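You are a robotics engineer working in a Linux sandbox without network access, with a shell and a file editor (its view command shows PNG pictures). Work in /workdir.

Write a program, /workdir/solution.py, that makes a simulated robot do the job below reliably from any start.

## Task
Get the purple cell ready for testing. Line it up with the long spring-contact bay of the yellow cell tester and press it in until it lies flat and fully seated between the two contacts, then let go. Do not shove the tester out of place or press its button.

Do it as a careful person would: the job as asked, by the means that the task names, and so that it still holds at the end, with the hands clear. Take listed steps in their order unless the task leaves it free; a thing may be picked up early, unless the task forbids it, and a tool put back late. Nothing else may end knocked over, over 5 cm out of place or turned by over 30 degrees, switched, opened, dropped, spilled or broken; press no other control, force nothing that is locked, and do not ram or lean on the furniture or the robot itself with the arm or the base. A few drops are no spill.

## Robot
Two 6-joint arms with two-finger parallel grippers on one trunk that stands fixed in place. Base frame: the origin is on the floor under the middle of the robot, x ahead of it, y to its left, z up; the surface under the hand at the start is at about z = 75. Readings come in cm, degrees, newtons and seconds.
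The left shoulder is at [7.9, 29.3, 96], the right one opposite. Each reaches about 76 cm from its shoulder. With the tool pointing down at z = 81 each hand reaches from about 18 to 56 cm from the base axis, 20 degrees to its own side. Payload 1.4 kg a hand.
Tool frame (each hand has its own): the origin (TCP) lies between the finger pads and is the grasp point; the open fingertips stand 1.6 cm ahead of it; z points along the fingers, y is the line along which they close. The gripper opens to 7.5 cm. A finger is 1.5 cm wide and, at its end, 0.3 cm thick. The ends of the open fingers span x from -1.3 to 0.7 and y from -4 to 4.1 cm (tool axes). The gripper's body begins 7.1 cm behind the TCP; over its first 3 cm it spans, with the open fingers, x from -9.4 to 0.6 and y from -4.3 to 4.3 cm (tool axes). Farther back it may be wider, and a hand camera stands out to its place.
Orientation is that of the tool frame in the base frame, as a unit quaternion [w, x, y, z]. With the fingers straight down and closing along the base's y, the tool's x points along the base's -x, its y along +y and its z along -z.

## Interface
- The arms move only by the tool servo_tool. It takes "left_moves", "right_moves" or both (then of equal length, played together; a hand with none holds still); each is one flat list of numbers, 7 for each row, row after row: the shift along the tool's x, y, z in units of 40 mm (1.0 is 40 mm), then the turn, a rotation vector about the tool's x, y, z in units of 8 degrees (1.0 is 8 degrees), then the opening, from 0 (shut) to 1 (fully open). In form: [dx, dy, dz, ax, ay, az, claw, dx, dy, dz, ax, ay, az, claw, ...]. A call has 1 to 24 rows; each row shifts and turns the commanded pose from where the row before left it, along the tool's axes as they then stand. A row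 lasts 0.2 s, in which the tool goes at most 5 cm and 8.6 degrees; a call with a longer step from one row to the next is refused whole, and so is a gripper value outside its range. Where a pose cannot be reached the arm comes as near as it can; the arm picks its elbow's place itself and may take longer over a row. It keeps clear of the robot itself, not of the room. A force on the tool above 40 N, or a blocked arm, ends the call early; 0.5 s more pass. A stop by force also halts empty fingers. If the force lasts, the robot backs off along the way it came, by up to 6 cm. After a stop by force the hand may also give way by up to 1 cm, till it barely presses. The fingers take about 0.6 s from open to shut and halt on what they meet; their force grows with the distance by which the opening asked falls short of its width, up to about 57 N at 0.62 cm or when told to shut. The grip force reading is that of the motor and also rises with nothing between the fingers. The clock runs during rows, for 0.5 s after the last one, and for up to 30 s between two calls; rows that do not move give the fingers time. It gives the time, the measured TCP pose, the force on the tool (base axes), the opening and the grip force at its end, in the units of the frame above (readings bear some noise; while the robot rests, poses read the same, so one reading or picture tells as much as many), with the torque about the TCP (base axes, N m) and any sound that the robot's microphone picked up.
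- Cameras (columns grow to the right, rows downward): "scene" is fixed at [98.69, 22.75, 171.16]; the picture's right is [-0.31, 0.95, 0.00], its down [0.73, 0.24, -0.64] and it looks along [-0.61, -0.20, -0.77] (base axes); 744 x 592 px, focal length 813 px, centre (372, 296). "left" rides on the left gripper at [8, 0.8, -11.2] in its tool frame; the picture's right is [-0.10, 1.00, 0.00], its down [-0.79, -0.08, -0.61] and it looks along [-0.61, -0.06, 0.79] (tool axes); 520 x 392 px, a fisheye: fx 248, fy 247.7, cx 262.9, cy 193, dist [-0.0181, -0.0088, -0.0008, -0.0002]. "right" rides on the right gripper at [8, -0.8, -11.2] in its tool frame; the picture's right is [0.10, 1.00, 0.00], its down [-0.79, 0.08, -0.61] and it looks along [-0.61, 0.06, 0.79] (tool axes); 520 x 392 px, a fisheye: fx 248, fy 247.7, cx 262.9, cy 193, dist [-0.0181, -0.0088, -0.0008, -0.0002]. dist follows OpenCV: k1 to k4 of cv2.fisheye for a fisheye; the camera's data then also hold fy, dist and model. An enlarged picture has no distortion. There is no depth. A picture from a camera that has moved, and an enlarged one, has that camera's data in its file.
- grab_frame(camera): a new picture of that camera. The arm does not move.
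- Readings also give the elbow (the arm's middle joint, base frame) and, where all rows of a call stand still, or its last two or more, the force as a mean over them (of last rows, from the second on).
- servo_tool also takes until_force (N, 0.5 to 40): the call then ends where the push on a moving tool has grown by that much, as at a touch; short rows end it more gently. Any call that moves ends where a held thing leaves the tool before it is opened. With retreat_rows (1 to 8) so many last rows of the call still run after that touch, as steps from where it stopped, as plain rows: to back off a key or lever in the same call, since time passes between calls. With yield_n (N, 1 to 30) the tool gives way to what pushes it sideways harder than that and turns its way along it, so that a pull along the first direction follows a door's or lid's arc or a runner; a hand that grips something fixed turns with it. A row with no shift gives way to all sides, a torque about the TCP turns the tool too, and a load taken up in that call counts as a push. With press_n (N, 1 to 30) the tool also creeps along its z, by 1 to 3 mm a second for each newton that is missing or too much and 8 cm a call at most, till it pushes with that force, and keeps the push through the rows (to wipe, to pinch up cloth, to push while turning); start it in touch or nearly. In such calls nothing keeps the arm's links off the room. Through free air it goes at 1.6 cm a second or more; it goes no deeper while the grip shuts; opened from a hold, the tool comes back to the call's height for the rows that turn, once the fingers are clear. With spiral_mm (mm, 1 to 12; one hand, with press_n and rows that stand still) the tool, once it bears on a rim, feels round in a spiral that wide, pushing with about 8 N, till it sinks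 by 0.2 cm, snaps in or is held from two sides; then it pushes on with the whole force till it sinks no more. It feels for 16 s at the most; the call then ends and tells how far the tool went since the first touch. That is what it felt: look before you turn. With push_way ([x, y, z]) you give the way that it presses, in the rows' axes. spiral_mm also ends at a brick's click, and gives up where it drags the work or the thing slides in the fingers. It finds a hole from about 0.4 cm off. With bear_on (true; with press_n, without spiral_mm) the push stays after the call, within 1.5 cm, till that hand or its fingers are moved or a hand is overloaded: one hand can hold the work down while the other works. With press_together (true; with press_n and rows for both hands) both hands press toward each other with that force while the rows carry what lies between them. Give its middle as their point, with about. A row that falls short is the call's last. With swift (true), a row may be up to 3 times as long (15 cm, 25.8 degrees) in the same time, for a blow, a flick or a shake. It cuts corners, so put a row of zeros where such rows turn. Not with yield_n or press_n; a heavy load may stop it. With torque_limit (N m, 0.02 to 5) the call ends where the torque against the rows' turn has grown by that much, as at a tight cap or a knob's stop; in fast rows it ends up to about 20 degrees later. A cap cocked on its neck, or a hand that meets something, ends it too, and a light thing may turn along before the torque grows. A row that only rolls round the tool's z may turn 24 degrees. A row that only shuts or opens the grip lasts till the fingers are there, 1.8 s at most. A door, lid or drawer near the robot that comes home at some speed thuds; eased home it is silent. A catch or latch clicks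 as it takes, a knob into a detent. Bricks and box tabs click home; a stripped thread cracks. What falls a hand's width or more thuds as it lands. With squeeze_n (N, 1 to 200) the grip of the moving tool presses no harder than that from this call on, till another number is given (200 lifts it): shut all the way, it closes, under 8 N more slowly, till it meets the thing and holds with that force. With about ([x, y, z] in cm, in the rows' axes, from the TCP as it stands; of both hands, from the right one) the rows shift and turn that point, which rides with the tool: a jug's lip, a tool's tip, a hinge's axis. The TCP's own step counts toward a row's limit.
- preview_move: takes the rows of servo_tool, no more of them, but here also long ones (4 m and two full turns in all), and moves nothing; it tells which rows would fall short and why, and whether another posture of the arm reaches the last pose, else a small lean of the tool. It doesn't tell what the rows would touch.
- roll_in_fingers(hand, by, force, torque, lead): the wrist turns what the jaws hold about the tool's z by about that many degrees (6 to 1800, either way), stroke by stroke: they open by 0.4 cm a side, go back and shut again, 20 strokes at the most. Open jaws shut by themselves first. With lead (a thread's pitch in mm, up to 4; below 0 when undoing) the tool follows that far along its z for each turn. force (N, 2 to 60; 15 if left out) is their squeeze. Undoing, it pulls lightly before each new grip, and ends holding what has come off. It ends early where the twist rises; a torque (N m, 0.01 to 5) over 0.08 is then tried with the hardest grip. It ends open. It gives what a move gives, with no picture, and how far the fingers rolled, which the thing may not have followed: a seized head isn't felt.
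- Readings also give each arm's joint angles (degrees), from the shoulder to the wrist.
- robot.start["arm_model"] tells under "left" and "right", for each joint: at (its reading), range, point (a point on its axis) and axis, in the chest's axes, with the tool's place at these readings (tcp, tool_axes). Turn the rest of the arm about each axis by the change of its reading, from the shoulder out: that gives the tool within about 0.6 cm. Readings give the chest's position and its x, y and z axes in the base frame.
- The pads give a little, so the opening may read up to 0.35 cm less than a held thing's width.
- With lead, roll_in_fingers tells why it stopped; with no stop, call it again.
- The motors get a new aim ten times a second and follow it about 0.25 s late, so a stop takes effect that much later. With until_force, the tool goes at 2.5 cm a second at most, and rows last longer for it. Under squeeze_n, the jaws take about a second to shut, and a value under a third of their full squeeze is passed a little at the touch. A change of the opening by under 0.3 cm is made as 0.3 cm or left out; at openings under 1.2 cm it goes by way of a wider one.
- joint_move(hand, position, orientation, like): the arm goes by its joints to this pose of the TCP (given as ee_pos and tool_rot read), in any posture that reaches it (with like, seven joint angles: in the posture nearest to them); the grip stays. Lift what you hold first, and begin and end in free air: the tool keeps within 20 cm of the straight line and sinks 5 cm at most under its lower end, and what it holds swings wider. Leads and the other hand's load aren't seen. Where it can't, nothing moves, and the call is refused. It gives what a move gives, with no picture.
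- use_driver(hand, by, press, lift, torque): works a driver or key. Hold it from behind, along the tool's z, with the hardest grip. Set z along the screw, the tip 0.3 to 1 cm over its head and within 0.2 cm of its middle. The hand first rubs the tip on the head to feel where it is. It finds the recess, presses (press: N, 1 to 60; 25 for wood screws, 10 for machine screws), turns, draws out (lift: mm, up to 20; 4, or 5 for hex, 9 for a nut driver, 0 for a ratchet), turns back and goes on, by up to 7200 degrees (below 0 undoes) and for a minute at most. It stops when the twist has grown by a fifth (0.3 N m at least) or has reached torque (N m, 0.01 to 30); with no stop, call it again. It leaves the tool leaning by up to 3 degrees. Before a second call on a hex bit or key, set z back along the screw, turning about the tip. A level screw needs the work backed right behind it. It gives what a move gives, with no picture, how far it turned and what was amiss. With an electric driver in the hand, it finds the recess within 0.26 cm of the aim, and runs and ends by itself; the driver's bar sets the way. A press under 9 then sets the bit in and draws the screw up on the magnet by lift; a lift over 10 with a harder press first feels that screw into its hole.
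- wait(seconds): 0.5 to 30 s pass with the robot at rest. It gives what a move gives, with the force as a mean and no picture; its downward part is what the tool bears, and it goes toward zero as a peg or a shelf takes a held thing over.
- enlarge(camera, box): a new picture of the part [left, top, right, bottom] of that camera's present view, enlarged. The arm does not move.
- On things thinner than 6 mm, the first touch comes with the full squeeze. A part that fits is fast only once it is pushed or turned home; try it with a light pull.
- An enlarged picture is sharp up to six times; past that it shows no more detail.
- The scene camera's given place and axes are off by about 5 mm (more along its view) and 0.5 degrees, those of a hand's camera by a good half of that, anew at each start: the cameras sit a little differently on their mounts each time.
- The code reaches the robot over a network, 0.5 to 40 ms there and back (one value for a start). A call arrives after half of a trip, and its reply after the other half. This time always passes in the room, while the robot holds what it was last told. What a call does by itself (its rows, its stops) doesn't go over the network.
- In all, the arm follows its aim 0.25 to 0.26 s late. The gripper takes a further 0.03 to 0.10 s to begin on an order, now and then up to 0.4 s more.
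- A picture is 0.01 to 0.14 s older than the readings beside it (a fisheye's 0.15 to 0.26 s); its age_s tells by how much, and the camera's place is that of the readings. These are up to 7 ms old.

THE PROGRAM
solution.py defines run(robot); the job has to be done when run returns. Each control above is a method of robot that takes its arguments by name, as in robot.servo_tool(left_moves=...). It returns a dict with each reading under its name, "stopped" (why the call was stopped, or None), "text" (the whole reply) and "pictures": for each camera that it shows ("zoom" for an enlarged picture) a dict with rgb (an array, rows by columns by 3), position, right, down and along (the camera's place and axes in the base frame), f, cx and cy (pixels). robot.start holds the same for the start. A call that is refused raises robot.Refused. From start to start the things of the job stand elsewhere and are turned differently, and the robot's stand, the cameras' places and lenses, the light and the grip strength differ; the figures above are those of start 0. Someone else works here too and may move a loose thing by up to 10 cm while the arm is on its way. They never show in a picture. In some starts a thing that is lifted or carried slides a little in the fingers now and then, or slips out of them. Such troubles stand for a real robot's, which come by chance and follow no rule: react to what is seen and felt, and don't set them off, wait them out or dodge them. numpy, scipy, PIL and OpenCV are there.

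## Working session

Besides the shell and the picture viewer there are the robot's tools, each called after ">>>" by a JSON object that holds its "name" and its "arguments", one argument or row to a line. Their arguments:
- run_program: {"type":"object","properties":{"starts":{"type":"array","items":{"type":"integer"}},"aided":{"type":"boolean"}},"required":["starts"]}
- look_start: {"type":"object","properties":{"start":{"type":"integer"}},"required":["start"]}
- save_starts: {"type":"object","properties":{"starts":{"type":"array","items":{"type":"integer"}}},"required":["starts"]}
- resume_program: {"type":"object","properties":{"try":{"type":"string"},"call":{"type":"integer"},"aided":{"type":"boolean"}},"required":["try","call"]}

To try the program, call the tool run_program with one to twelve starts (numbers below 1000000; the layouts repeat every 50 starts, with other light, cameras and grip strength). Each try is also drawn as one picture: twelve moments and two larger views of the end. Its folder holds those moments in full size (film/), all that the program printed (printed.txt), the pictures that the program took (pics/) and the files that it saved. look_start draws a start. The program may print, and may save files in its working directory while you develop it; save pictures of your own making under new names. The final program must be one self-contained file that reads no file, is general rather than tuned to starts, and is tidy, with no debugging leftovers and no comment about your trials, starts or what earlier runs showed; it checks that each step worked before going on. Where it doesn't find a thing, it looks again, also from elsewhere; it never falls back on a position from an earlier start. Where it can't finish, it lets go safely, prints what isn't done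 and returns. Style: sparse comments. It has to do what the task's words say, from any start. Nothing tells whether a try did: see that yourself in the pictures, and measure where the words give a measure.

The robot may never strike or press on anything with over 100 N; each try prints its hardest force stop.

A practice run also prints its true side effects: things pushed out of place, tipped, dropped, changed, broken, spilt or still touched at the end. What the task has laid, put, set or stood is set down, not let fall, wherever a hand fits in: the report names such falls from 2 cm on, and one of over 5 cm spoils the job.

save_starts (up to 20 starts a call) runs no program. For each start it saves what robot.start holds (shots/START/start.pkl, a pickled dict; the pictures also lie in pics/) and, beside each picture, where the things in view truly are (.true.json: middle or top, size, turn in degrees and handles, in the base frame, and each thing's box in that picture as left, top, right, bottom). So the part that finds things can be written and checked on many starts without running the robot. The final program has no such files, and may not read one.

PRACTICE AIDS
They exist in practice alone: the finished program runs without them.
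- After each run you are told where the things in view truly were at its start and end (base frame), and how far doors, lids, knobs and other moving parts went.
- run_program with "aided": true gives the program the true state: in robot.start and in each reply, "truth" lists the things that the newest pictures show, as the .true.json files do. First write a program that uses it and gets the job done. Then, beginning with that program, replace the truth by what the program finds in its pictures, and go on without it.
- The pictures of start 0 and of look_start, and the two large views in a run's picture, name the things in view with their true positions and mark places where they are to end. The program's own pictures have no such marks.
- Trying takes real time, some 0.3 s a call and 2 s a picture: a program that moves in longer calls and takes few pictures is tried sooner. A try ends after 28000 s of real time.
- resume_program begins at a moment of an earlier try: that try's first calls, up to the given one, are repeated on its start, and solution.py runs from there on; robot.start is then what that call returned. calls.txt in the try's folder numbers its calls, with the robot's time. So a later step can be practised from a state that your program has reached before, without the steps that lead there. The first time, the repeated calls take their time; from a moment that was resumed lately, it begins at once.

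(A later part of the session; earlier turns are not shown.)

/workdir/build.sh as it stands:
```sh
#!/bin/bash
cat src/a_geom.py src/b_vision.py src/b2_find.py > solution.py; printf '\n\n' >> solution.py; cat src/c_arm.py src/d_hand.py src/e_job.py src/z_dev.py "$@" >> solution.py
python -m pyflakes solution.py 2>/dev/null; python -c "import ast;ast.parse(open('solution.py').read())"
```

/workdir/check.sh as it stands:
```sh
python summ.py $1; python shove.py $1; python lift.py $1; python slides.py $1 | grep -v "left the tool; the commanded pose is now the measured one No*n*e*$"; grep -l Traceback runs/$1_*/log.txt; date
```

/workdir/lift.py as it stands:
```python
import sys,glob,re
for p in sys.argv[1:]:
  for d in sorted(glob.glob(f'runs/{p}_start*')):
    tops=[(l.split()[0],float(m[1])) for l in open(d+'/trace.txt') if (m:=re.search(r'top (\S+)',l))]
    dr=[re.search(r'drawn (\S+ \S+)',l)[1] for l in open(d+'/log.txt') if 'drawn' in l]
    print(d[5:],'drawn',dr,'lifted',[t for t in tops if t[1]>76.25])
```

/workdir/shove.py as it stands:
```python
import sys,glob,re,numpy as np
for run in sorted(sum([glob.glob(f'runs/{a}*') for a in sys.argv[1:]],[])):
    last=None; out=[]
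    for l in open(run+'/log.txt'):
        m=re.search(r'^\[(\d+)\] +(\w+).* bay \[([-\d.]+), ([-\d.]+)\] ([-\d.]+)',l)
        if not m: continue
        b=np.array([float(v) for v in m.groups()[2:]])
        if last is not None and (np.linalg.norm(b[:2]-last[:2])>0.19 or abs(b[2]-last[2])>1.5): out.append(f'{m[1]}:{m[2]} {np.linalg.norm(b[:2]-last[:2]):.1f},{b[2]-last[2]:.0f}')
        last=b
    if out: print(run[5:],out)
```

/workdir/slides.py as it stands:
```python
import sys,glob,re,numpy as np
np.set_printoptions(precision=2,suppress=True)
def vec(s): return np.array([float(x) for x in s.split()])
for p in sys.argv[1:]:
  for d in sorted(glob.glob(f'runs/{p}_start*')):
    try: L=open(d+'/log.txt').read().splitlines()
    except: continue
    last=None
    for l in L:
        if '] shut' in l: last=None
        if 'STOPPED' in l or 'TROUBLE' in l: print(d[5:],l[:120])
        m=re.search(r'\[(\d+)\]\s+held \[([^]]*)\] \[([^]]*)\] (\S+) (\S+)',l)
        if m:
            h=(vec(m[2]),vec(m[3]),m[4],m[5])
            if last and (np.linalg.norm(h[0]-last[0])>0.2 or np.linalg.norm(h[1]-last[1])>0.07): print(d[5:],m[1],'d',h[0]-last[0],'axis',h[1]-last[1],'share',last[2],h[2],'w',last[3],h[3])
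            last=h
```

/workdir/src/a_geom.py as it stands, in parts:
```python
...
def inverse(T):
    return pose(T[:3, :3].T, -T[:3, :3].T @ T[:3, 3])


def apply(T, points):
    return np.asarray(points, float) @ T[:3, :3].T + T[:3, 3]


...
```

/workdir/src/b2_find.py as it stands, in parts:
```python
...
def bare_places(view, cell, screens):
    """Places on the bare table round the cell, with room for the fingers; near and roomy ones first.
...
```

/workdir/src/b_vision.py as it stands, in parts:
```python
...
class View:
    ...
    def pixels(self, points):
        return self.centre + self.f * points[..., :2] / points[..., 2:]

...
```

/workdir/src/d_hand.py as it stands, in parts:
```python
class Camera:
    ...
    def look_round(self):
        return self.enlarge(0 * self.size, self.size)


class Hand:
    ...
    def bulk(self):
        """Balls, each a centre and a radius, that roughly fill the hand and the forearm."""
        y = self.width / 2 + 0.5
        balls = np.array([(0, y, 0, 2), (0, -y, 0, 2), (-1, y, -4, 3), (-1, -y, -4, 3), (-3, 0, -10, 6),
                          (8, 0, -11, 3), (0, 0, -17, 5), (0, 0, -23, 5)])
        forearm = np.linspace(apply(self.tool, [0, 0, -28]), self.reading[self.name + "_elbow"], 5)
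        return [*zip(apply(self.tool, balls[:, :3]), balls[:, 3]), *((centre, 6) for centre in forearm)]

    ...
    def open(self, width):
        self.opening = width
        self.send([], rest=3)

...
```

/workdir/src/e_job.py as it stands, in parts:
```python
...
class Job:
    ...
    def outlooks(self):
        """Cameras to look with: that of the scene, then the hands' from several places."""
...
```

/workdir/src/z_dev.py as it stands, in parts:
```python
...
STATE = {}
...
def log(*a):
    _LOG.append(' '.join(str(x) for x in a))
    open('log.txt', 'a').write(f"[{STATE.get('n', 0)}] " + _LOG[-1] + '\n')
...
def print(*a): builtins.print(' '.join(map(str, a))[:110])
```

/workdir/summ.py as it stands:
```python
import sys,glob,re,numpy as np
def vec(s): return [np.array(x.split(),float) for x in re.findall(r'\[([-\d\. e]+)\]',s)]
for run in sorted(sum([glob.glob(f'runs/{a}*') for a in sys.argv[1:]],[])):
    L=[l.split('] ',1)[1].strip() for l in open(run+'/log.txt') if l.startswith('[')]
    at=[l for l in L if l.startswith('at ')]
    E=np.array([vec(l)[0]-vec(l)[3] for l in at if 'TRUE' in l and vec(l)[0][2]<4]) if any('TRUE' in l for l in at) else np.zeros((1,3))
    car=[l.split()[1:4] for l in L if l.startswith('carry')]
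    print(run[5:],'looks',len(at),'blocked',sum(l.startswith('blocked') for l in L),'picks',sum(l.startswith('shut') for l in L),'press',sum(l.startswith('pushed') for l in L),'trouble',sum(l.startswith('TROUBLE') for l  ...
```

View /tmp/m.png

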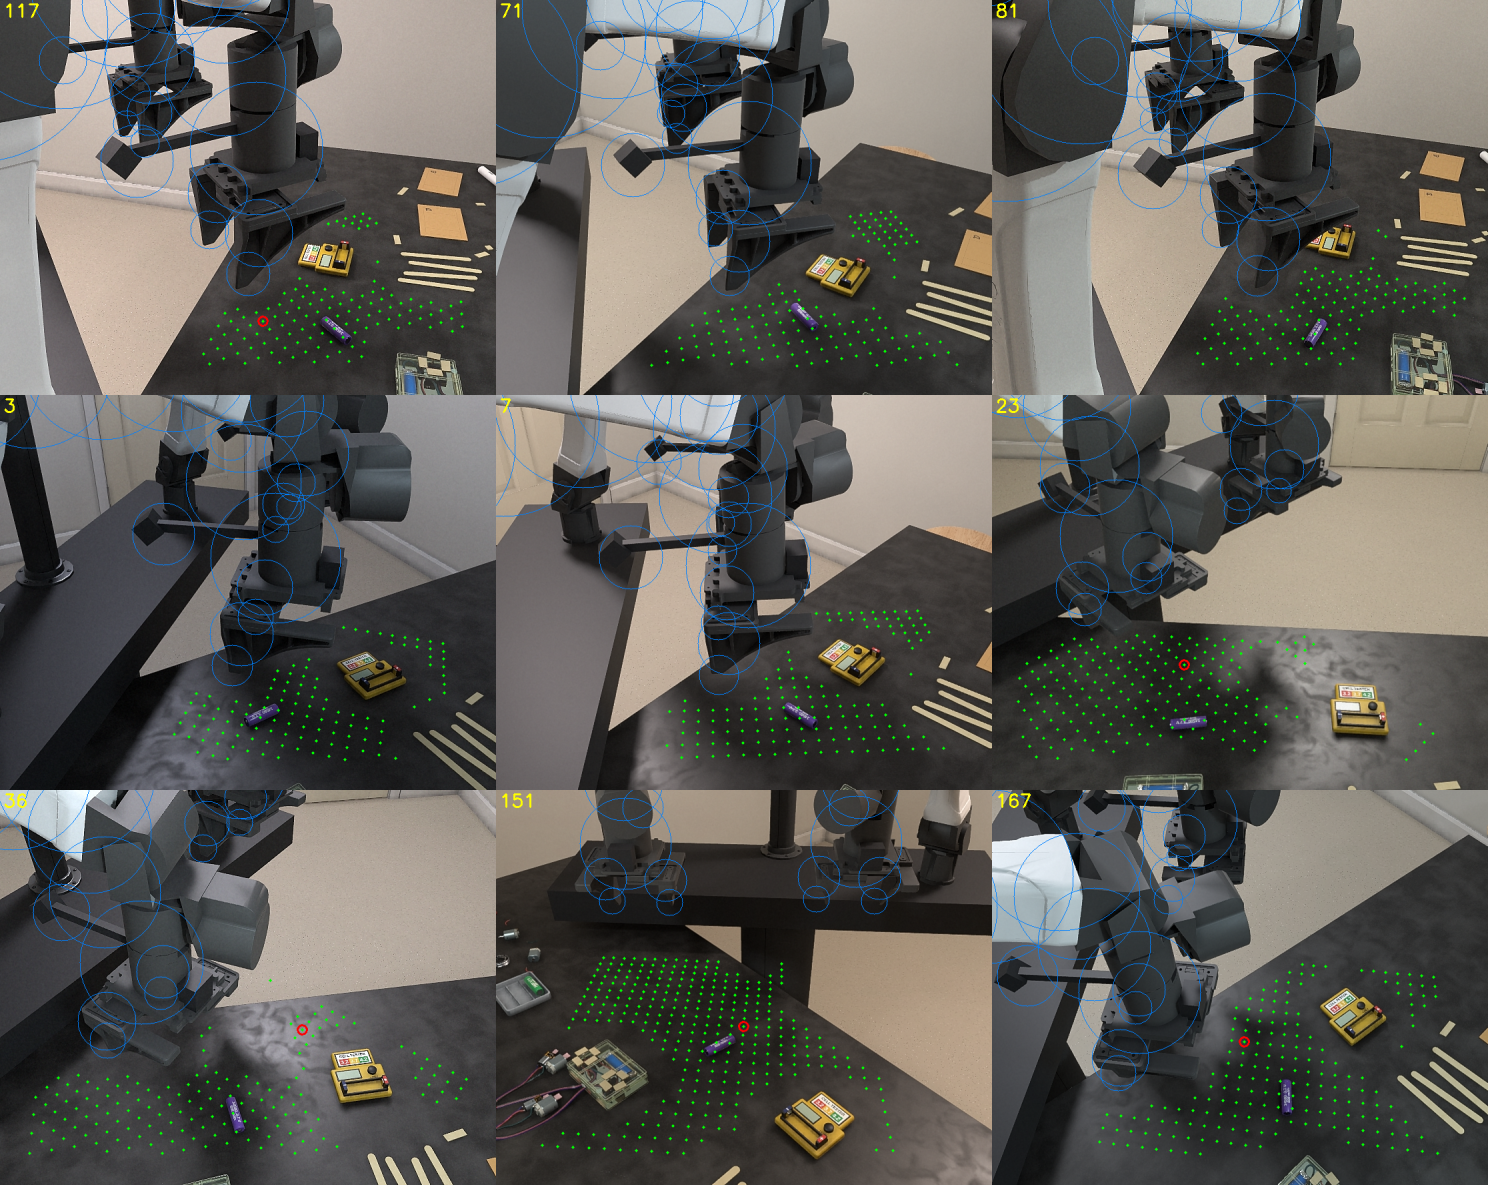

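```bash
cd /workdir && python - <<'E'
p='src/d_hand.py'; s=open(p).read()
s=s.replace('''(0, 0, -17, 5), (0, 0, -23, 5)])''','''(-6, y, -6, 3), (-6, -y, -6, 3), (0, 0, -17, 5), (-4, 0, -23, 7)])''')
open(p,'w').write(s)
E
./build.sh; grep -n -A7 "def bulk" solution.py; python t14.py 117 71 81 3 7 23 36 217 167
```

```text
647:    def bulk(self):
648-        """Balls, each a centre and a radius, that roughly fill the hand and the forearm."""
649-        y = self.width / 2 + 0.5
650-        balls = np.array([(0, y, 0, 2), (0, -y, 0, 2), (-1, y, -4, 3), (-1, -y, -4, 3), (-3, 0, -10, 6),
651-                          (8, 0, -11, 3), (-6, y, -6, 3), (-6, -y, -6, 3), (0, 0, -17, 5), (-4, 0, -23, 7)])
652-        forearm = np.linspace(apply(self.tool, [0, 0, -28]), self.reading[self.name + "_elbow"], 5)
653-        return [*zip(apply(self.tool, balls[:, :3]), balls[:, 3]), *((centre, 6) for centre in forearm)]
654-
117 [ 11. -55. 127.] 119 ('right', -1, np.int64(0), -6, array([40.6, -3.1, 75.7])) 0.4
71 [ 25. -53. 129.] 133 ('left', -1, np.int64(0), -12, None) 0.2
81 [ 10. -56. 131.] 122 ('left', 1, np.int64(-12), 0, None) 0.2
3 [ 47. -62. 129.] 109 ('left', 1, np.int64(0), -6, None) 0.1
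7 [ 31. -57. 132.] 131 ('left', 1, np.int64(0), -12, None) 0.2
23 [ 83. -37. 138.] 197 ('right', 1, np.int64(0), -6, array([35.8, -7.6, 75.7])) 0.3
36 [ 68. -43. 141.] 156 ('right', -1, np.int64(0), -12, array([43.8,  4.8, 75.7])) 0.3
217 [ 21. -63. 156.] 111 ('right', -1, np.int64(0), -12, array([44.6,  6.9, 75.7])) 0.5
167 [ 47. -42. 149.] 186 ('right', -1, np.int64(0), -6, array([42.6, -1.1, 75.7])) 0.3
```

>>> {"name": "run_program", "arguments": {
  "starts": [117,217,36,167],
  "aided": true
}}

```text
start 117: the program ran to its end; ended at 140 s after 120 calls; force stops 0; side effects: none; picture: runs/038_start117/film.png
truly, at the start (base frame, cm): lithium cell middle [48.6, -9.1, 75.7], turned 96.0 degrees; tester bay top [59.5, 4.2, 76.2], turned 45.0 degrees; right pad reverse key middle [49.0, -25.7, 77.5], slid to -0.0 (shut 0.0, open 0.2); lithium cell middle [50.0, -22.1, 75.9], turned -129.0 degrees; remote control lid middle [51.6, -23.4, 77.0], turned to -0.0 degrees (shut 0.0, open 125.0); left pad reverse key middle [53.2, -20.6, 77.5], slid to -0.0 (shut 0.0, open 0.2); left pad inner key middle [53.3, -22.4, 77.5], slid to -0.0 (shut 0.0, open 0.2); right pad forward key middle [51.1, -27.5, 77.5], slid to -0.0 (shut 0.0, open 0.2); remote control middle [51.7, -23.5, 76.0], turned -129.0 degrees; left pad outer key middle [55.2, -20.4, 77.5], slid to -0.0 (shut 0.0, open 0.2); left pad forward key middle [55.2, -22.3, 77.5], slid to -0.0 (shut 0.0, open 0.2); near small motor middle [50.5, -31.7, 75.8], turned 53.0 degrees; lithium cell middle [32.6, -41.8, 76.1], turned -134.0 degrees; near gear motor middle [49.6, -33.5, 75.5], turned 71.0 degrees; cell tray middle [34.3, -43.5, 75.7], turned -135.0 degrees; cell tester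 middle [57.6, 6.0, 76.2], turned 45.0 degrees
truly, at the end (base frame, cm): lithium cell middle [59.4, 4.2, 76.9], turned 46.0 degrees; tester bay top [59.4, 4.2, 76.2], turned 45.0 degrees; test button middle [59.0, 7.4, 76.5], slid to -0.0 (shut 0.0, open 0.2); cell tester middle [57.5, 6.1, 76.2], turned 45.0 degrees; craft stick middle [68.9, -7.4, 75.1], turned -132.0 degrees; craft stick middle [71.3, -6.0, 75.1], turned -125.0 degrees; craft stick middle [74.7, -1.7, 75.1], turned -127.0 degrees; craft stick middle [73.8, -4.6, 75.1], turned -132.0 degrees; lithium cell middle [32.6, -41.8, 76.1], turned -134.0 degrees; spare motor middle [22.9, -45.6, 75.8], turned -75.0 degrees; cell tray middle [34.3, -43.5, 75.7], turned -135.0 degrees; solder coil middle [24.7, -51.6, 75.4], turned -135.0 degrees; spare motor middle [16.2, -53.0, 75.8], turned -155.0 degrees; left pad forward key middle [55.2, -22.3, 77.5], slid to -0.0 (shut 0.0, open 0.2); cardboard plate middle [84.1, 6.4, 75.1], turned -131.0 degrees; craft stick offcut middle [82.0, -4.9, 75.1], turned -95.0 degrees
truly, parts that move: right pad reverse key slides from 0 (shut) to 2 (open) mm: -0 at the start, -0 to -0 on the way, -0 at the end; remote control lid turns from 0 (shut) to 125 (open) degrees: -0 at the start, -0 to -0 on the way, -0 at the end; left pad reverse key slides from 0 (shut) to 2 (open) mm: -0 at the start, -0 to -0 on the way, -0 at the end; left pad inner key slides from 0 (shut) to 2 (open) mm: -0 at the start, -0 to -0 on the way, -0 at the end; right pad forward key slides from 0 (shut) to 2 (open) mm: -0 at the start, -0 to -0 on the way, -0 at the end; left pad outer key slides from 0 (shut) to 2 (open) mm: -0 at the start, -0 to -0 on the way, -0 at the end; left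 pad forward key slides from 0 (shut) to 2 (open) mm: -0 at the start, -0 to -0 on the way, -0 at the end; test button slides from 0 (shut) to 2 (open) mm: -0 at the start, -0 to -0 on the way, -0 at the end
The cell is seated in the tester.
TRUE [0.  0.  1.9] yaw 46.0 bay [59.4, 4.2] 45.0 top 76.2

start 217: the program ran to its end; ended at 134 s after 110 calls; force stops 0; side effects: none; picture: runs/038_start217/film.png
truly, at the start (base frame, cm): lithium cell middle [48.6, -9.1, 75.7], turned 96.0 degrees; tester bay top [59.5, 4.2, 76.2], turned 45.0 degrees; spare motor middle [22.9, -45.6, 75.8], turned -75.0 degrees; solder coil middle [24.7, -51.6, 75.4], turned -135.0 degrees; lithium cell middle [32.6, -41.8, 76.1], turned -134.0 degrees; spare motor middle [16.2, -53.0, 75.8], turned -155.0 degrees; brass tip cleaner middle [32.5, -55.9, 76.1], turned -135.0 degrees; cell tray middle [34.3, -43.5, 75.7], turned -135.0 degrees; soldering iron middle [30.6, -65.6, 78.9], turned -127.0 degrees; soldering iron stand middle [30.1, -65.3, 77.4], turned -127.0 degrees; wire snippet middle [10.7, -56.6, 75.1], turned -165.0 degrees; soldering iron cord middle [29.1, -72.7, 75.7]; cell tester middle [57.6, 6.0, 76.2], turned 45.0 degrees; test button middle [59.1, 7.4, 76.5], slid to -0.0 (shut 0.0, open 0.2); pliers middle [5.1, -66.2, 75.6], turned -123.0 degrees; near gear motor middle [49.6, -33.5, 75.5], turned 71.0 degrees
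truly, at the end (base frame, cm): lithium cell middle [59.3, 4.2, 76.9], turned 44.0 degrees; tester bay top [59.4, 4.2, 76.2], turned 44.0 degrees; test button middle [59.0, 7.4, 76.5], slid to -0.0 (shut 0.0, open 0.2); cell tester middle [57.5, 6.1, 76.2], turned 44.0 degrees; craft stick offcut middle [72.6, 5.4, 75.1], turned -35.0 degrees; craft stick middle [68.9, -7.4, 75.1], turned -132.0 degrees; craft stick middle [71.3, -6.0, 75.1], turned -125.0 degrees; craft stick middle [74.7, -1.7, 75.1], turned -127.0 degrees; craft stick middle [73.8, -4.6, 75.1], turned -132.0 degrees; lithium cell middle [32.6, -41.8, 76.1], turned -134.0 degrees; spare motor middle [22.9, -45.6, 75.8], turned -75.0 degrees; cell tray middle [34.3, -43.5, 75.7], turned -135.0 degrees; left pad outer key middle [55.2, -20.4, 77.5], slid to -0.0 (shut 0.0, open 0.2); solder coil middle [24.7, -51.6, 75.4], turned -135.0 degrees; left pad reverse key middle [53.2, -20.6, 77.5], slid to -0.0 (shut 0.0, open 0.2); left pad forward key middle [55.2, -22.3, 77.5], slid to -0.0 (shut 0.0, open 0.2)
truly, parts that move: test button slides from 0 (shut) to 2 (open) mm: -0 at the start, -0 to -0 on the way, -0 at the end; right pad outer key slides from 0 (shut) to 2 (open) mm: -0 at the start, -0 to -0 on the way, -0 at the end; right pad reverse key slides from 0 (shut) to 2 (open) mm: -0 at the start, -0 to -0 on the way, -0 at the end; right pad forward key slides from 0 (shut) to 2 (open) mm: -0 at the start, -0 to -0 on the way, -0 at the end; right pad inner key slides from 0 (shut) to 2 (open) mm: -0 at the start, -0 to -0 on the way, -0 at the end; remote control lid turns from 0 (shut) to 125 (open) degrees: -0 at the start, -0 to -0 on the way, -0 at the end; left pad inner key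 slides from 0 (shut) to 2 (open) mm: -0 at the start, -0 to -0 on the way, -0 at the end; left pad reverse key slides from 0 (shut) to 2 (open) mm: -0 at the start, -0 to -0 on the way, -0 at the end
The cell is seated in the tester.
TRUE [-0.07  0.07  1.9 ] yaw 44.0 bay [59.4, 4.2] 44.0 top 76.2

start 36: the program ran to its end; ended at 141 s after 128 calls; force stops 0; side effects: none; picture: runs/038_start36/film.png
truly, at the start (base frame, cm): lithium cell middle [43.8, -13.2, 75.7], turned -38.0 degrees; tester bay top [55.9, 0.6, 76.2], turned 45.0 degrees; right pad reverse key middle [45.5, -29.2, 77.5], slid to -0.0 (shut 0.0, open 0.2); lithium cell middle [46.5, -25.7, 75.9], turned -129.0 degrees; left pad reverse key middle [49.7, -24.1, 77.5], slid to -0.0 (shut 0.0, open 0.2); remote control lid middle [48.1, -26.9, 77.0], turned to -0.0 degrees (shut 0.0, open 125.0); right pad outer key middle [45.7, -31.1, 77.5], slid to -0.0 (shut 0.0, open 0.2); left pad inner key middle [49.7, -26.0, 77.5], slid to -0.0 (shut 0.0, open 0.2); right pad forward key middle [47.6, -31.0, 77.5], slid to -0.0 (shut 0.0, open 0.2); left pad outer key middle [51.6, -23.9, 77.5], slid to -0.0 (shut 0.0, open 0.2); remote control middle [48.2, -27.1, 76.0], turned -129.0 degrees; left pad forward key middle [51.7, -25.8, 77.5], slid to -0.0 (shut 0.0, open 0.2); near small motor middle [47.0, -35.2, 75.8], turned 53.0 degrees; near gear motor middle [46.0, -37.0, 75.5], turned 71.0 degrees; far small motor middle [54.5, -33.9, 75.8], turned 49.0 degrees; far gear motor middle [54.0, -35.9, 75.5], turned 41.0 degrees
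truly, at the end (base frame, cm): lithium cell middle [55.9, 0.8, 76.9], turned 45.0 degrees; tester bay top [55.9, 0.8, 76.2], turned 45.0 degrees; test button middle [55.5, 4.0, 76.5], slid to -0.0 (shut 0.0, open 0.2); cell tester middle [54.0, 2.6, 76.2], turned 45.0 degrees; craft stick offcut middle [69.1, 1.9, 75.1], turned -35.0 degrees; craft stick middle [65.4, -11.0, 75.1], turned -132.0 degrees; craft stick middle [67.8, -9.5, 75.1], turned -125.0 degrees; craft stick middle [71.1, -5.2, 75.1], turned -127.0 degrees; craft stick middle [70.2, -8.1, 75.1], turned -132.0 degrees; lithium cell middle [29.0, -45.3, 76.1], turned -134.0 degrees; cell tray middle [30.8, -47.0, 75.7], turned -135.0 degrees; spare motor middle [19.4, -49.2, 75.8], turned -75.0 degrees; cardboard plate middle [80.6, 2.8, 75.1], turned -131.0 degrees; near gear motor middle [46.0, -37.0, 75.5], turned 71.0 degrees; solder coil middle [21.2, -55.2, 75.4], turned -135.0 degrees; near small motor middle [47.0, -35.2, 75.8], turned 53.0 degrees
truly, parts that move: right pad reverse key slides from 0 (shut) to 2 (open) mm: -0 at the start, -0 to -0 on the way, -0 at the end; left pad reverse key slides from 0 (shut) to 2 (open) mm: -0 at the start, -0 to -0 on the way, -0 at the end; remote control lid turns from 0 (shut) to 125 (open) degrees: -0 at the start, -0 to -0 on the way, -0 at the end; right pad outer key slides from 0 (shut) to 2 (open) mm: -0 at the start, -0 to -0 on the way, -0 at the end; left pad inner key slides from 0 (shut) to 2 (open) mm: -0 at the start, -0 to -0 on the way, -0 at the end; right pad forward key slides from 0 (shut) to 2 (open) mm: -0 at the start, -0 to -0 on the way, -0 at the end; left pad outer key slides from 0 (shut) to 2 (open) mm: -0 at the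 start, -0 to -0 on the way, -0 at the end; left pad forward key slides from 0 (shut) to 2 (open) mm: -0 at the start, -0 to -0 on the way, -0 at the end
The cell is seated in the tester.
TRUE [0.  0.  1.9] yaw 45.0 bay [55.9, 0.8] 45.0 top 76.2

start 167: the program ran to its end; ended at 136 s after 118 calls; force stops 0; side effects: none; picture: runs/038_start167/film.png
truly, at the start (base frame, cm): lithium cell middle [48.6, -9.1, 75.7], turned 96.0 degrees; tester bay top [59.5, 4.2, 76.2], turned 45.0 degrees; right pad reverse key middle [49.0, -25.7, 77.5], slid to -0.0 (shut 0.0, open 0.2); lithium cell middle [50.0, -22.1, 75.9], turned -129.0 degrees; right pad outer key middle [49.2, -27.5, 77.5], slid to -0.0 (shut 0.0, open 0.2); left pad reverse key middle [53.2, -20.6, 77.5], slid to -0.0 (shut 0.0, open 0.2); remote control lid middle [51.6, -23.4, 77.0], turned to -0.0 degrees (shut 0.0, open 125.0); right pad inner key middle [50.8, -25.7, 77.5], slid to -0.0 (shut 0.0, open 0.2); left pad inner key middle [53.3, -22.4, 77.5], slid to -0.0 (shut 0.0, open 0.2); remote control middle [51.7, -23.5, 76.0], turned -129.0 degrees; right pad forward key middle [51.1, -27.5, 77.5], slid to -0.0 (shut 0.0, open 0.2); left pad outer key middle [55.2, -20.4, 77.5], slid to -0.0 (shut 0.0, open 0.2); left pad forward key middle [55.2, -22.3, 77.5], slid to -0.0 (shut 0.0, open 0.2); near small motor middle [50.5, -31.7, 75.8], turned 53.0 degrees; cell tester middle [57.6, 6.0, 76.2], turned 45.0 degrees; near gear motor middle [49.6, -33.5, 75.5], turned 71.0 degrees
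truly, at the end (base frame, cm): lithium cell middle [59.5, 4.1, 76.9], turned 45.0 degrees; tester bay top [59.5, 4.1, 76.2], turned 44.0 degrees; test button middle [59.2, 7.3, 76.5], slid to -0.0 (shut 0.0, open 0.2); cell tester middle [57.7, 5.9, 76.2], turned 44.0 degrees; craft stick offcut middle [72.6, 5.4, 75.1], turned -35.0 degrees; craft stick middle [68.9, -7.4, 75.1], turned -132.0 degrees; craft stick middle [71.3, -6.0, 75.1], turned -125.0 degrees; craft stick middle [74.7, -1.7, 75.1], turned -127.0 degrees; craft stick middle [73.8, -4.6, 75.1], turned -132.0 degrees; lithium cell middle [32.6, -41.8, 76.1], turned -134.0 degrees; spare motor middle [22.9, -45.6, 75.8], turned -75.0 degrees; cell tray middle [34.3, -43.5, 75.7], turned -135.0 degrees; solder coil middle [24.7, -51.6, 75.4], turned -135.0 degrees; left pad outer key middle [55.2, -20.4, 77.5], slid to -0.0 (shut 0.0, open 0.2); left pad reverse key middle [53.2, -20.6, 77.5], slid to -0.0 (shut 0.0, open 0.2); cardboard plate middle [84.1, 6.4, 75.1], turned -131.0 degrees
truly, parts that move: right pad reverse key slides from 0 (shut) to 2 (open) mm: -0 at the start, -0 to -0 on the way, -0 at the end; right pad outer key slides from 0 (shut) to 2 (open) mm: -0 at the start, -0 to -0 on the way, -0 at the end; left pad reverse key slides from 0 (shut) to 2 (open) mm: -0 at the start, -0 to -0 on the way, -0 at the end; remote control lid turns from 0 (shut) to 125 (open) degrees: -0 at the start, -0 to -0 on the way, -0 at the end; right pad inner key slides from 0 (shut) to 2 (open) mm: -0 at the start, -0 to -0 on the way, -0 at the end; left pad inner key slides from 0 (shut) to 2 (open) mm: -0 at the start, -0 to -0 on the way, -0 at the end; right pad forward key slides from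 0 (shut) to 2 (open) mm: -0 at the start, -0 to -0 on the way, -0 at the end; left pad outer key slides from 0 (shut) to 2 (open) mm: -0 at the start, -0 to -0 on the way, -0 at the end
The cell is seated in the tester.
TRUE [0.  0.  1.9] yaw 45.0 bay [59.5, 4.1] 44.0 top 76.2
```

```bash
cd /workdir && ./check.sh 038; grep -h "plan\|TROUBLE" runs/038_*/log.txt | cut -c1-160
cat > /tmp/force_hand.py <<'E'
def _fp(self):
    for camera in self.outlooks():
        if camera is self.scene: continue
        screens = [ball for hand in self.hands for ball in hand.bulk()]
        v = camera.look_round(); pl = bare_places(v, self.cell, screens)
        im = v.rgb[..., ::-1].copy(); inv = inverse(v.place)
        for ce, r in screens:
            p = apply(inv, ce)
            if p[2] > 3: cv2.circle(im, tuple(int(x) for x in v.pixels(p)), int(v.f * r / p[2]), (255, 128, 0), 1)
        for p in pl: cv2.circle(im, tuple(int(x) for x in v.pixels(apply(inv, p))), 2, (0, 255, 0), -1)
        cv2.imwrite(f"free_{STATE['n']:03d}.png", im); log('free', camera.name, len(pl))
        yield from pl
Job.free_places = _fp
E
./build.sh /tmp/force_hand.py
```

```text
038_start117 looks 16 blocked 1 picks 2 press 1 trouble 0 err [0.11 0.02 0.02] grip [1, -24, -6] minshare 0.48
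038_start167 looks 16 blocked 0 picks 2 press 1 trouble 0 err [ 0.09  0.04 -0.02] grip [1, -28, -13] minshare 0.39
038_start217 looks 10 blocked 0 picks 2 press 1 trouble 0 err [ 0.08 -0.01  0.02] grip [1, -24, -7] minshare 0.47
038_start36 looks 21 blocked 1 picks 2 press 1 trouble 0 err [0.01 0.03 0.04] grip [1, -20, -5] minshare 0.41
038_start36 ['113:drawn 0.2,0']
038_start117 drawn ['2.11 0.61'] lifted []
038_start167 drawn ['2.57 0.92'] lifted []
038_start217 drawn ['2.09 0.63'] lifted []
038_start36 drawn ['1.98 0.97'] lifted []
038_start167 66 d [ 0.02 -0.01  0.6 ] axis [-0.02  0.   -0.13] share 0.55 0.53 w 1.29 1.29
038_start36 27 d [ 0.19  0.   -0.17] axis [0.   0.   0.02] share 0.59 0.56 w 1.28 1.28
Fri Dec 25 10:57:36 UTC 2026
[4] plan right -1 0 -6 (array([38.55, -3.4 , 75.7 ]), array([0.71, 0.71, 0.  ]))
[44] plan left 1 0 -6 None
[4] plan right -1 0 -6 (array([43.62,  0.59, 75.7 ]), array([0.71, 0.7 , 0.  ]))
[44] plan left 1 0 -6 None
[4] plan right -1 0 -6 (array([44.16,  5.47, 75.7 ]), array([-0.26,  0.97,  0.  ]))
[45] plan left 1 0 -6 None
[4] plan right -1 0 -12 (array([44.06,  2.85, 75.7 ]), array([0.71, 0.7 , 0.  ]))
[43] plan left 1 0 -6 None
```

>>> {"name": "run_program", "arguments": {
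  "starts": [151,173],
  "aided": true
}}

```text
start 151: the program ran to its end; ended at 158 s after 125 calls; force stops 0; side effects: none; picture: runs/039_start151/film.png
truly, at the start (base frame, cm): lithium cell middle [44.5, -8.1, 75.7], turned 131.0 degrees; tester bay top [59.5, 4.2, 76.2], turned 45.0 degrees; right pad reverse key middle [49.0, -25.7, 77.5], slid to -0.0 (shut 0.0, open 0.2); right pad outer key middle [49.2, -27.5, 77.5], slid to -0.0 (shut 0.0, open 0.2); right pad inner key middle [50.8, -25.7, 77.5], slid to -0.0 (shut 0.0, open 0.2); lithium cell middle [50.0, -22.1, 75.9], turned -129.0 degrees; remote control lid middle [51.6, -23.4, 77.0], turned to -0.0 degrees (shut 0.0, open 125.0); right pad forward key middle [51.1, -27.5, 77.5], slid to -0.0 (shut 0.0, open 0.2); left pad reverse key middle [53.2, -20.6, 77.5], slid to -0.0 (shut 0.0, open 0.2); left pad inner key middle [53.3, -22.4, 77.5], slid to -0.0 (shut 0.0, open 0.2); remote control middle [51.7, -23.5, 76.0], turned -129.0 degrees; near gear motor flag middle [47.5, -32.7, 75.5], turned to 0.0 degrees (shut 0.0, open 360.0); left pad outer key middle [55.2, -20.4, 77.5], slid to -0.0 (shut 0.0, open 0.2); left pad forward key middle [55.2, -22.3, 77.5], slid to -0.0 (shut 0.0, open 0.2); near small motor flag middle [50.1, -31.3, 75.8], turned to -0.0 degrees (shut 0.0, open 360.0); near small motor middle [50.5, -31.7, 75.8], turned 53.0 degrees
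truly, at the end (base frame, cm): lithium cell middle [59.5, 4.1, 76.9], turned 44.0 degrees; tester bay top [59.5, 4.1, 76.2], turned 45.0 degrees; test button middle [59.1, 7.3, 76.5], slid to -0.0 (shut 0.0, open 0.2); cell tester middle [57.7, 6.0, 76.2], turned 45.0 degrees; craft stick middle [68.9, -7.4, 75.1], turned -132.0 degrees; craft stick middle [71.3, -6.0, 75.1], turned -125.0 degrees; craft stick middle [74.7, -1.7, 75.1], turned -127.0 degrees; craft stick middle [73.8, -4.6, 75.1], turned -132.0 degrees; lithium cell middle [32.6, -41.8, 76.1], turned -134.0 degrees; spare motor middle [22.9, -45.6, 75.8], turned -75.0 degrees; cell tray middle [34.3, -43.5, 75.7], turned -135.0 degrees; left pad outer key middle [55.2, -20.4, 77.5], slid to -0.0 (shut 0.0, open 0.2); left pad reverse key middle [53.2, -20.6, 77.5], slid to -0.0 (shut 0.0, open 0.2); solder coil middle [24.7, -51.6, 75.4], turned -135.0 degrees; left pad forward key middle [55.2, -22.3, 77.5], slid to -0.0 (shut 0.0, open 0.2); left pad inner key middle [53.3, -22.4, 77.5], slid to -0.0 (shut 0.0, open 0.2)
truly, parts that move: right pad reverse key slides from 0 (shut) to 2 (open) mm: -0 at the start, -0 to -0 on the way, -0 at the end; right pad outer key slides from 0 (shut) to 2 (open) mm: -0 at the start, -0 to -0 on the way, -0 at the end; right pad inner key slides from 0 (shut) to 2 (open) mm: -0 at the start, -0 to -0 on the way, -0 at the end; remote control lid turns from 0 (shut) to 125 (open) degrees: -0 at the start, -0 to -0 on the way, -0 at the end; right pad forward key slides from 0 (shut) to 2 (open) mm: -0 at the start, -0 to -0 on the way, -0 at the end; left pad reverse key slides from 0 (shut) to 2 (open) mm: -0 at the start, -0 to -0 on the way, -0 at the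 end; left pad inner key slides from 0 (shut) to 2 (open) mm: -0 at the start, -0 to -0 on the way, -0 at the end; near gear motor flag turns from 0 (shut) to 360 (open) degrees: 0 at the start, 0 to 0 on the way, 0 at the end
The cell is seated in the tester.
TRUE [0.  0.  1.9] yaw 44.0 bay [59.5, 4.1] 45.0 top 76.2

start 173: the program ran to its end; ended at 161 s after 134 calls; force stops 0; side effects: none; picture: runs/039_start173/film.png
truly, at the start (base frame, cm): lithium cell middle [43.8, -13.6, 75.7], turned -124.0 degrees; tester bay top [59.5, 4.2, 76.2], turned 45.0 degrees; right pad reverse key middle [49.0, -25.7, 77.5], slid to -0.0 (shut 0.0, open 0.2); lithium cell middle [50.0, -22.1, 75.9], turned -129.0 degrees; right pad outer key middle [49.2, -27.5, 77.5], slid to -0.0 (shut 0.0, open 0.2); right pad inner key middle [50.8, -25.7, 77.5], slid to -0.0 (shut 0.0, open 0.2); remote control lid middle [51.6, -23.4, 77.0], turned to -0.0 degrees (shut 0.0, open 125.0); left pad reverse key middle [53.2, -20.6, 77.5], slid to -0.0 (shut 0.0, open 0.2); left pad inner key middle [53.3, -22.4, 77.5], slid to -0.0 (shut 0.0, open 0.2); right pad forward key middle [51.1, -27.5, 77.5], slid to -0.0 (shut 0.0, open 0.2); remote control middle [51.7, -23.5, 76.0], turned -129.0 degrees; left pad outer key middle [55.2, -20.4, 77.5], slid to -0.0 (shut 0.0, open 0.2); left pad forward key middle [55.2, -22.3, 77.5], slid to -0.0 (shut 0.0, open 0.2); near small motor flag middle [50.1, -31.3, 75.8], turned to -0.0 degrees (shut 0.0, open 360.0); near small motor middle [50.5, -31.7, 75.8], turned 53.0 degrees; near gear motor middle [49.6, -33.5, 75.5], turned 71.0 degrees
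truly, at the end (base frame, cm): lithium cell middle [59.4, 4.2, 76.9], turned 45.0 degrees; tester bay top [59.4, 4.2, 76.2], turned 45.0 degrees; test button middle [59.1, 7.3, 76.5], slid to -0.0 (shut 0.0, open 0.2); cell tester middle [57.6, 6.0, 76.2], turned 45.0 degrees; craft stick middle [68.9, -7.4, 75.1], turned -132.0 degrees; craft stick middle [71.3, -6.0, 75.1], turned -125.0 degrees; craft stick middle [74.7, -1.7, 75.1], turned -127.0 degrees; craft stick middle [73.8, -4.6, 75.1], turned -132.0 degrees; lithium cell middle [32.6, -41.8, 76.1], turned -134.0 degrees; spare motor middle [22.9, -45.6, 75.8], turned -75.0 degrees; cell tray middle [34.3, -43.5, 75.7], turned -135.0 degrees; left pad outer key middle [55.2, -20.4, 77.5], slid to -0.0 (shut 0.0, open 0.2); solder coil middle [24.7, -51.6, 75.4], turned -135.0 degrees; left pad reverse key middle [53.2, -20.6, 77.5], slid to -0.0 (shut 0.0, open 0.2); cardboard plate middle [84.1, 6.4, 75.1], turned -131.0 degrees; left pad forward key middle [55.2, -22.3, 77.5], slid to -0.0 (shut 0.0, open 0.2)
truly, parts that move: right pad reverse key slides from 0 (shut) to 2 (open) mm: -0 at the start, -0 to -0 on the way, -0 at the end; right pad outer key slides from 0 (shut) to 2 (open) mm: -0 at the start, -0 to -0 on the way, -0 at the end; right pad inner key slides from 0 (shut) to 2 (open) mm: -0 at the start, -0 to -0 on the way, -0 at the end; remote control lid turns from 0 (shut) to 125 (open) degrees: -0 at the start, -0 to -0 on the way, -0 at the end; left pad reverse key slides from 0 (shut) to 2 (open) mm: -0 at the start, -0 to -0 on the way, -0 at the end; left pad inner key slides from 0 (shut) to 2 (open) mm: -0 at the start, -0 to -0 on the way, -0 at the end; right pad forward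 key slides from 0 (shut) to 2 (open) mm: -0 at the start, -0 to -0 on the way, -0 at the end; left pad outer key slides from 0 (shut) to 2 (open) mm: -0 at the start, -0 to -0 on the way, -0 at the end
The cell is seated in the tester.
TRUE [0.  0.  1.9] yaw 45.0 bay [59.4, 4.2] 45.0 top 76.2
```

```bash
cd /workdir && ./check.sh 039; grep -h "plan\|TROUBLE\|\] free" runs/039_*/log.txt | cut -c1-160; python - <<'E'
import glob,cv2,numpy as np
fs=sorted(glob.glob('runs/039_*/free_*.png')); print(fs)
cv2.imwrite('/tmp/m.png',np.hstack([cv2.resize(cv2.imread(f),(700,528)) for f in fs[:2]]))
E
```

```text
039_start151 looks 8 blocked 0 picks 2 press 1 trouble 0 err [0.12 0.02 0.04] grip [1, -20, -6] minshare 0.41
039_start173 looks 17 blocked 1 picks 2 press 1 trouble 0 err [ 0.03 -0.04 -0.09] grip [1, -28, -6] minshare 0.52
039_start151 drawn ['1.97 0.58'] lifted []
039_start173 drawn ['2.21 0.7'] lifted []
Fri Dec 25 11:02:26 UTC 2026
[8] free left 144
[8] plan right -1 0 -6 (array([43.03,  0.44, 75.7 ]), array([ 0.71,  0.7 , -0.  ]))
[19] free left 159
[19] plan right -1 -8 -12 (array([44.29,  1.36, 75.7 ]), array([ 0.71,  0.7 , -0.  ]))
[67] plan left 1 0 -6 None
[8] free left 163
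[8] plan right 1 0 -6 (array([42.91,  0.11, 75.7 ]), array([-0.7 , -0.72,  0.  ]))
[55] plan left 1 4 -6 None
['runs/039_start151/free_008.png', 'runs/039_start151/free_019.png', 'runs/039_start173/free_008.png']
```

View /tmp/m.png

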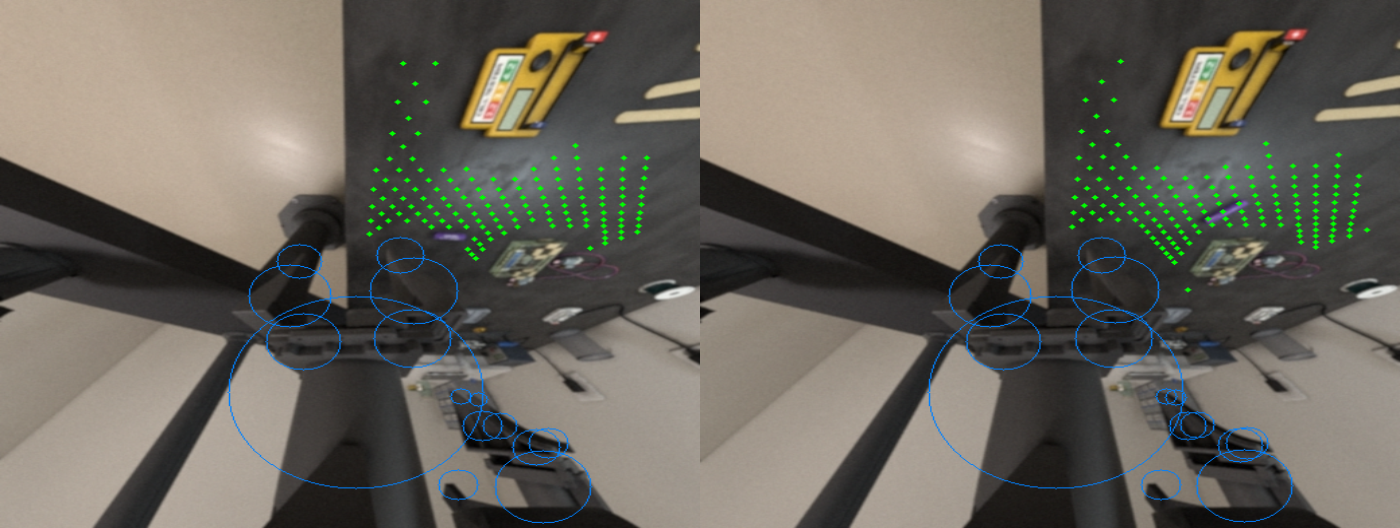

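```bash
cd /workdir && ./build.sh
```

```text
(no output)
```

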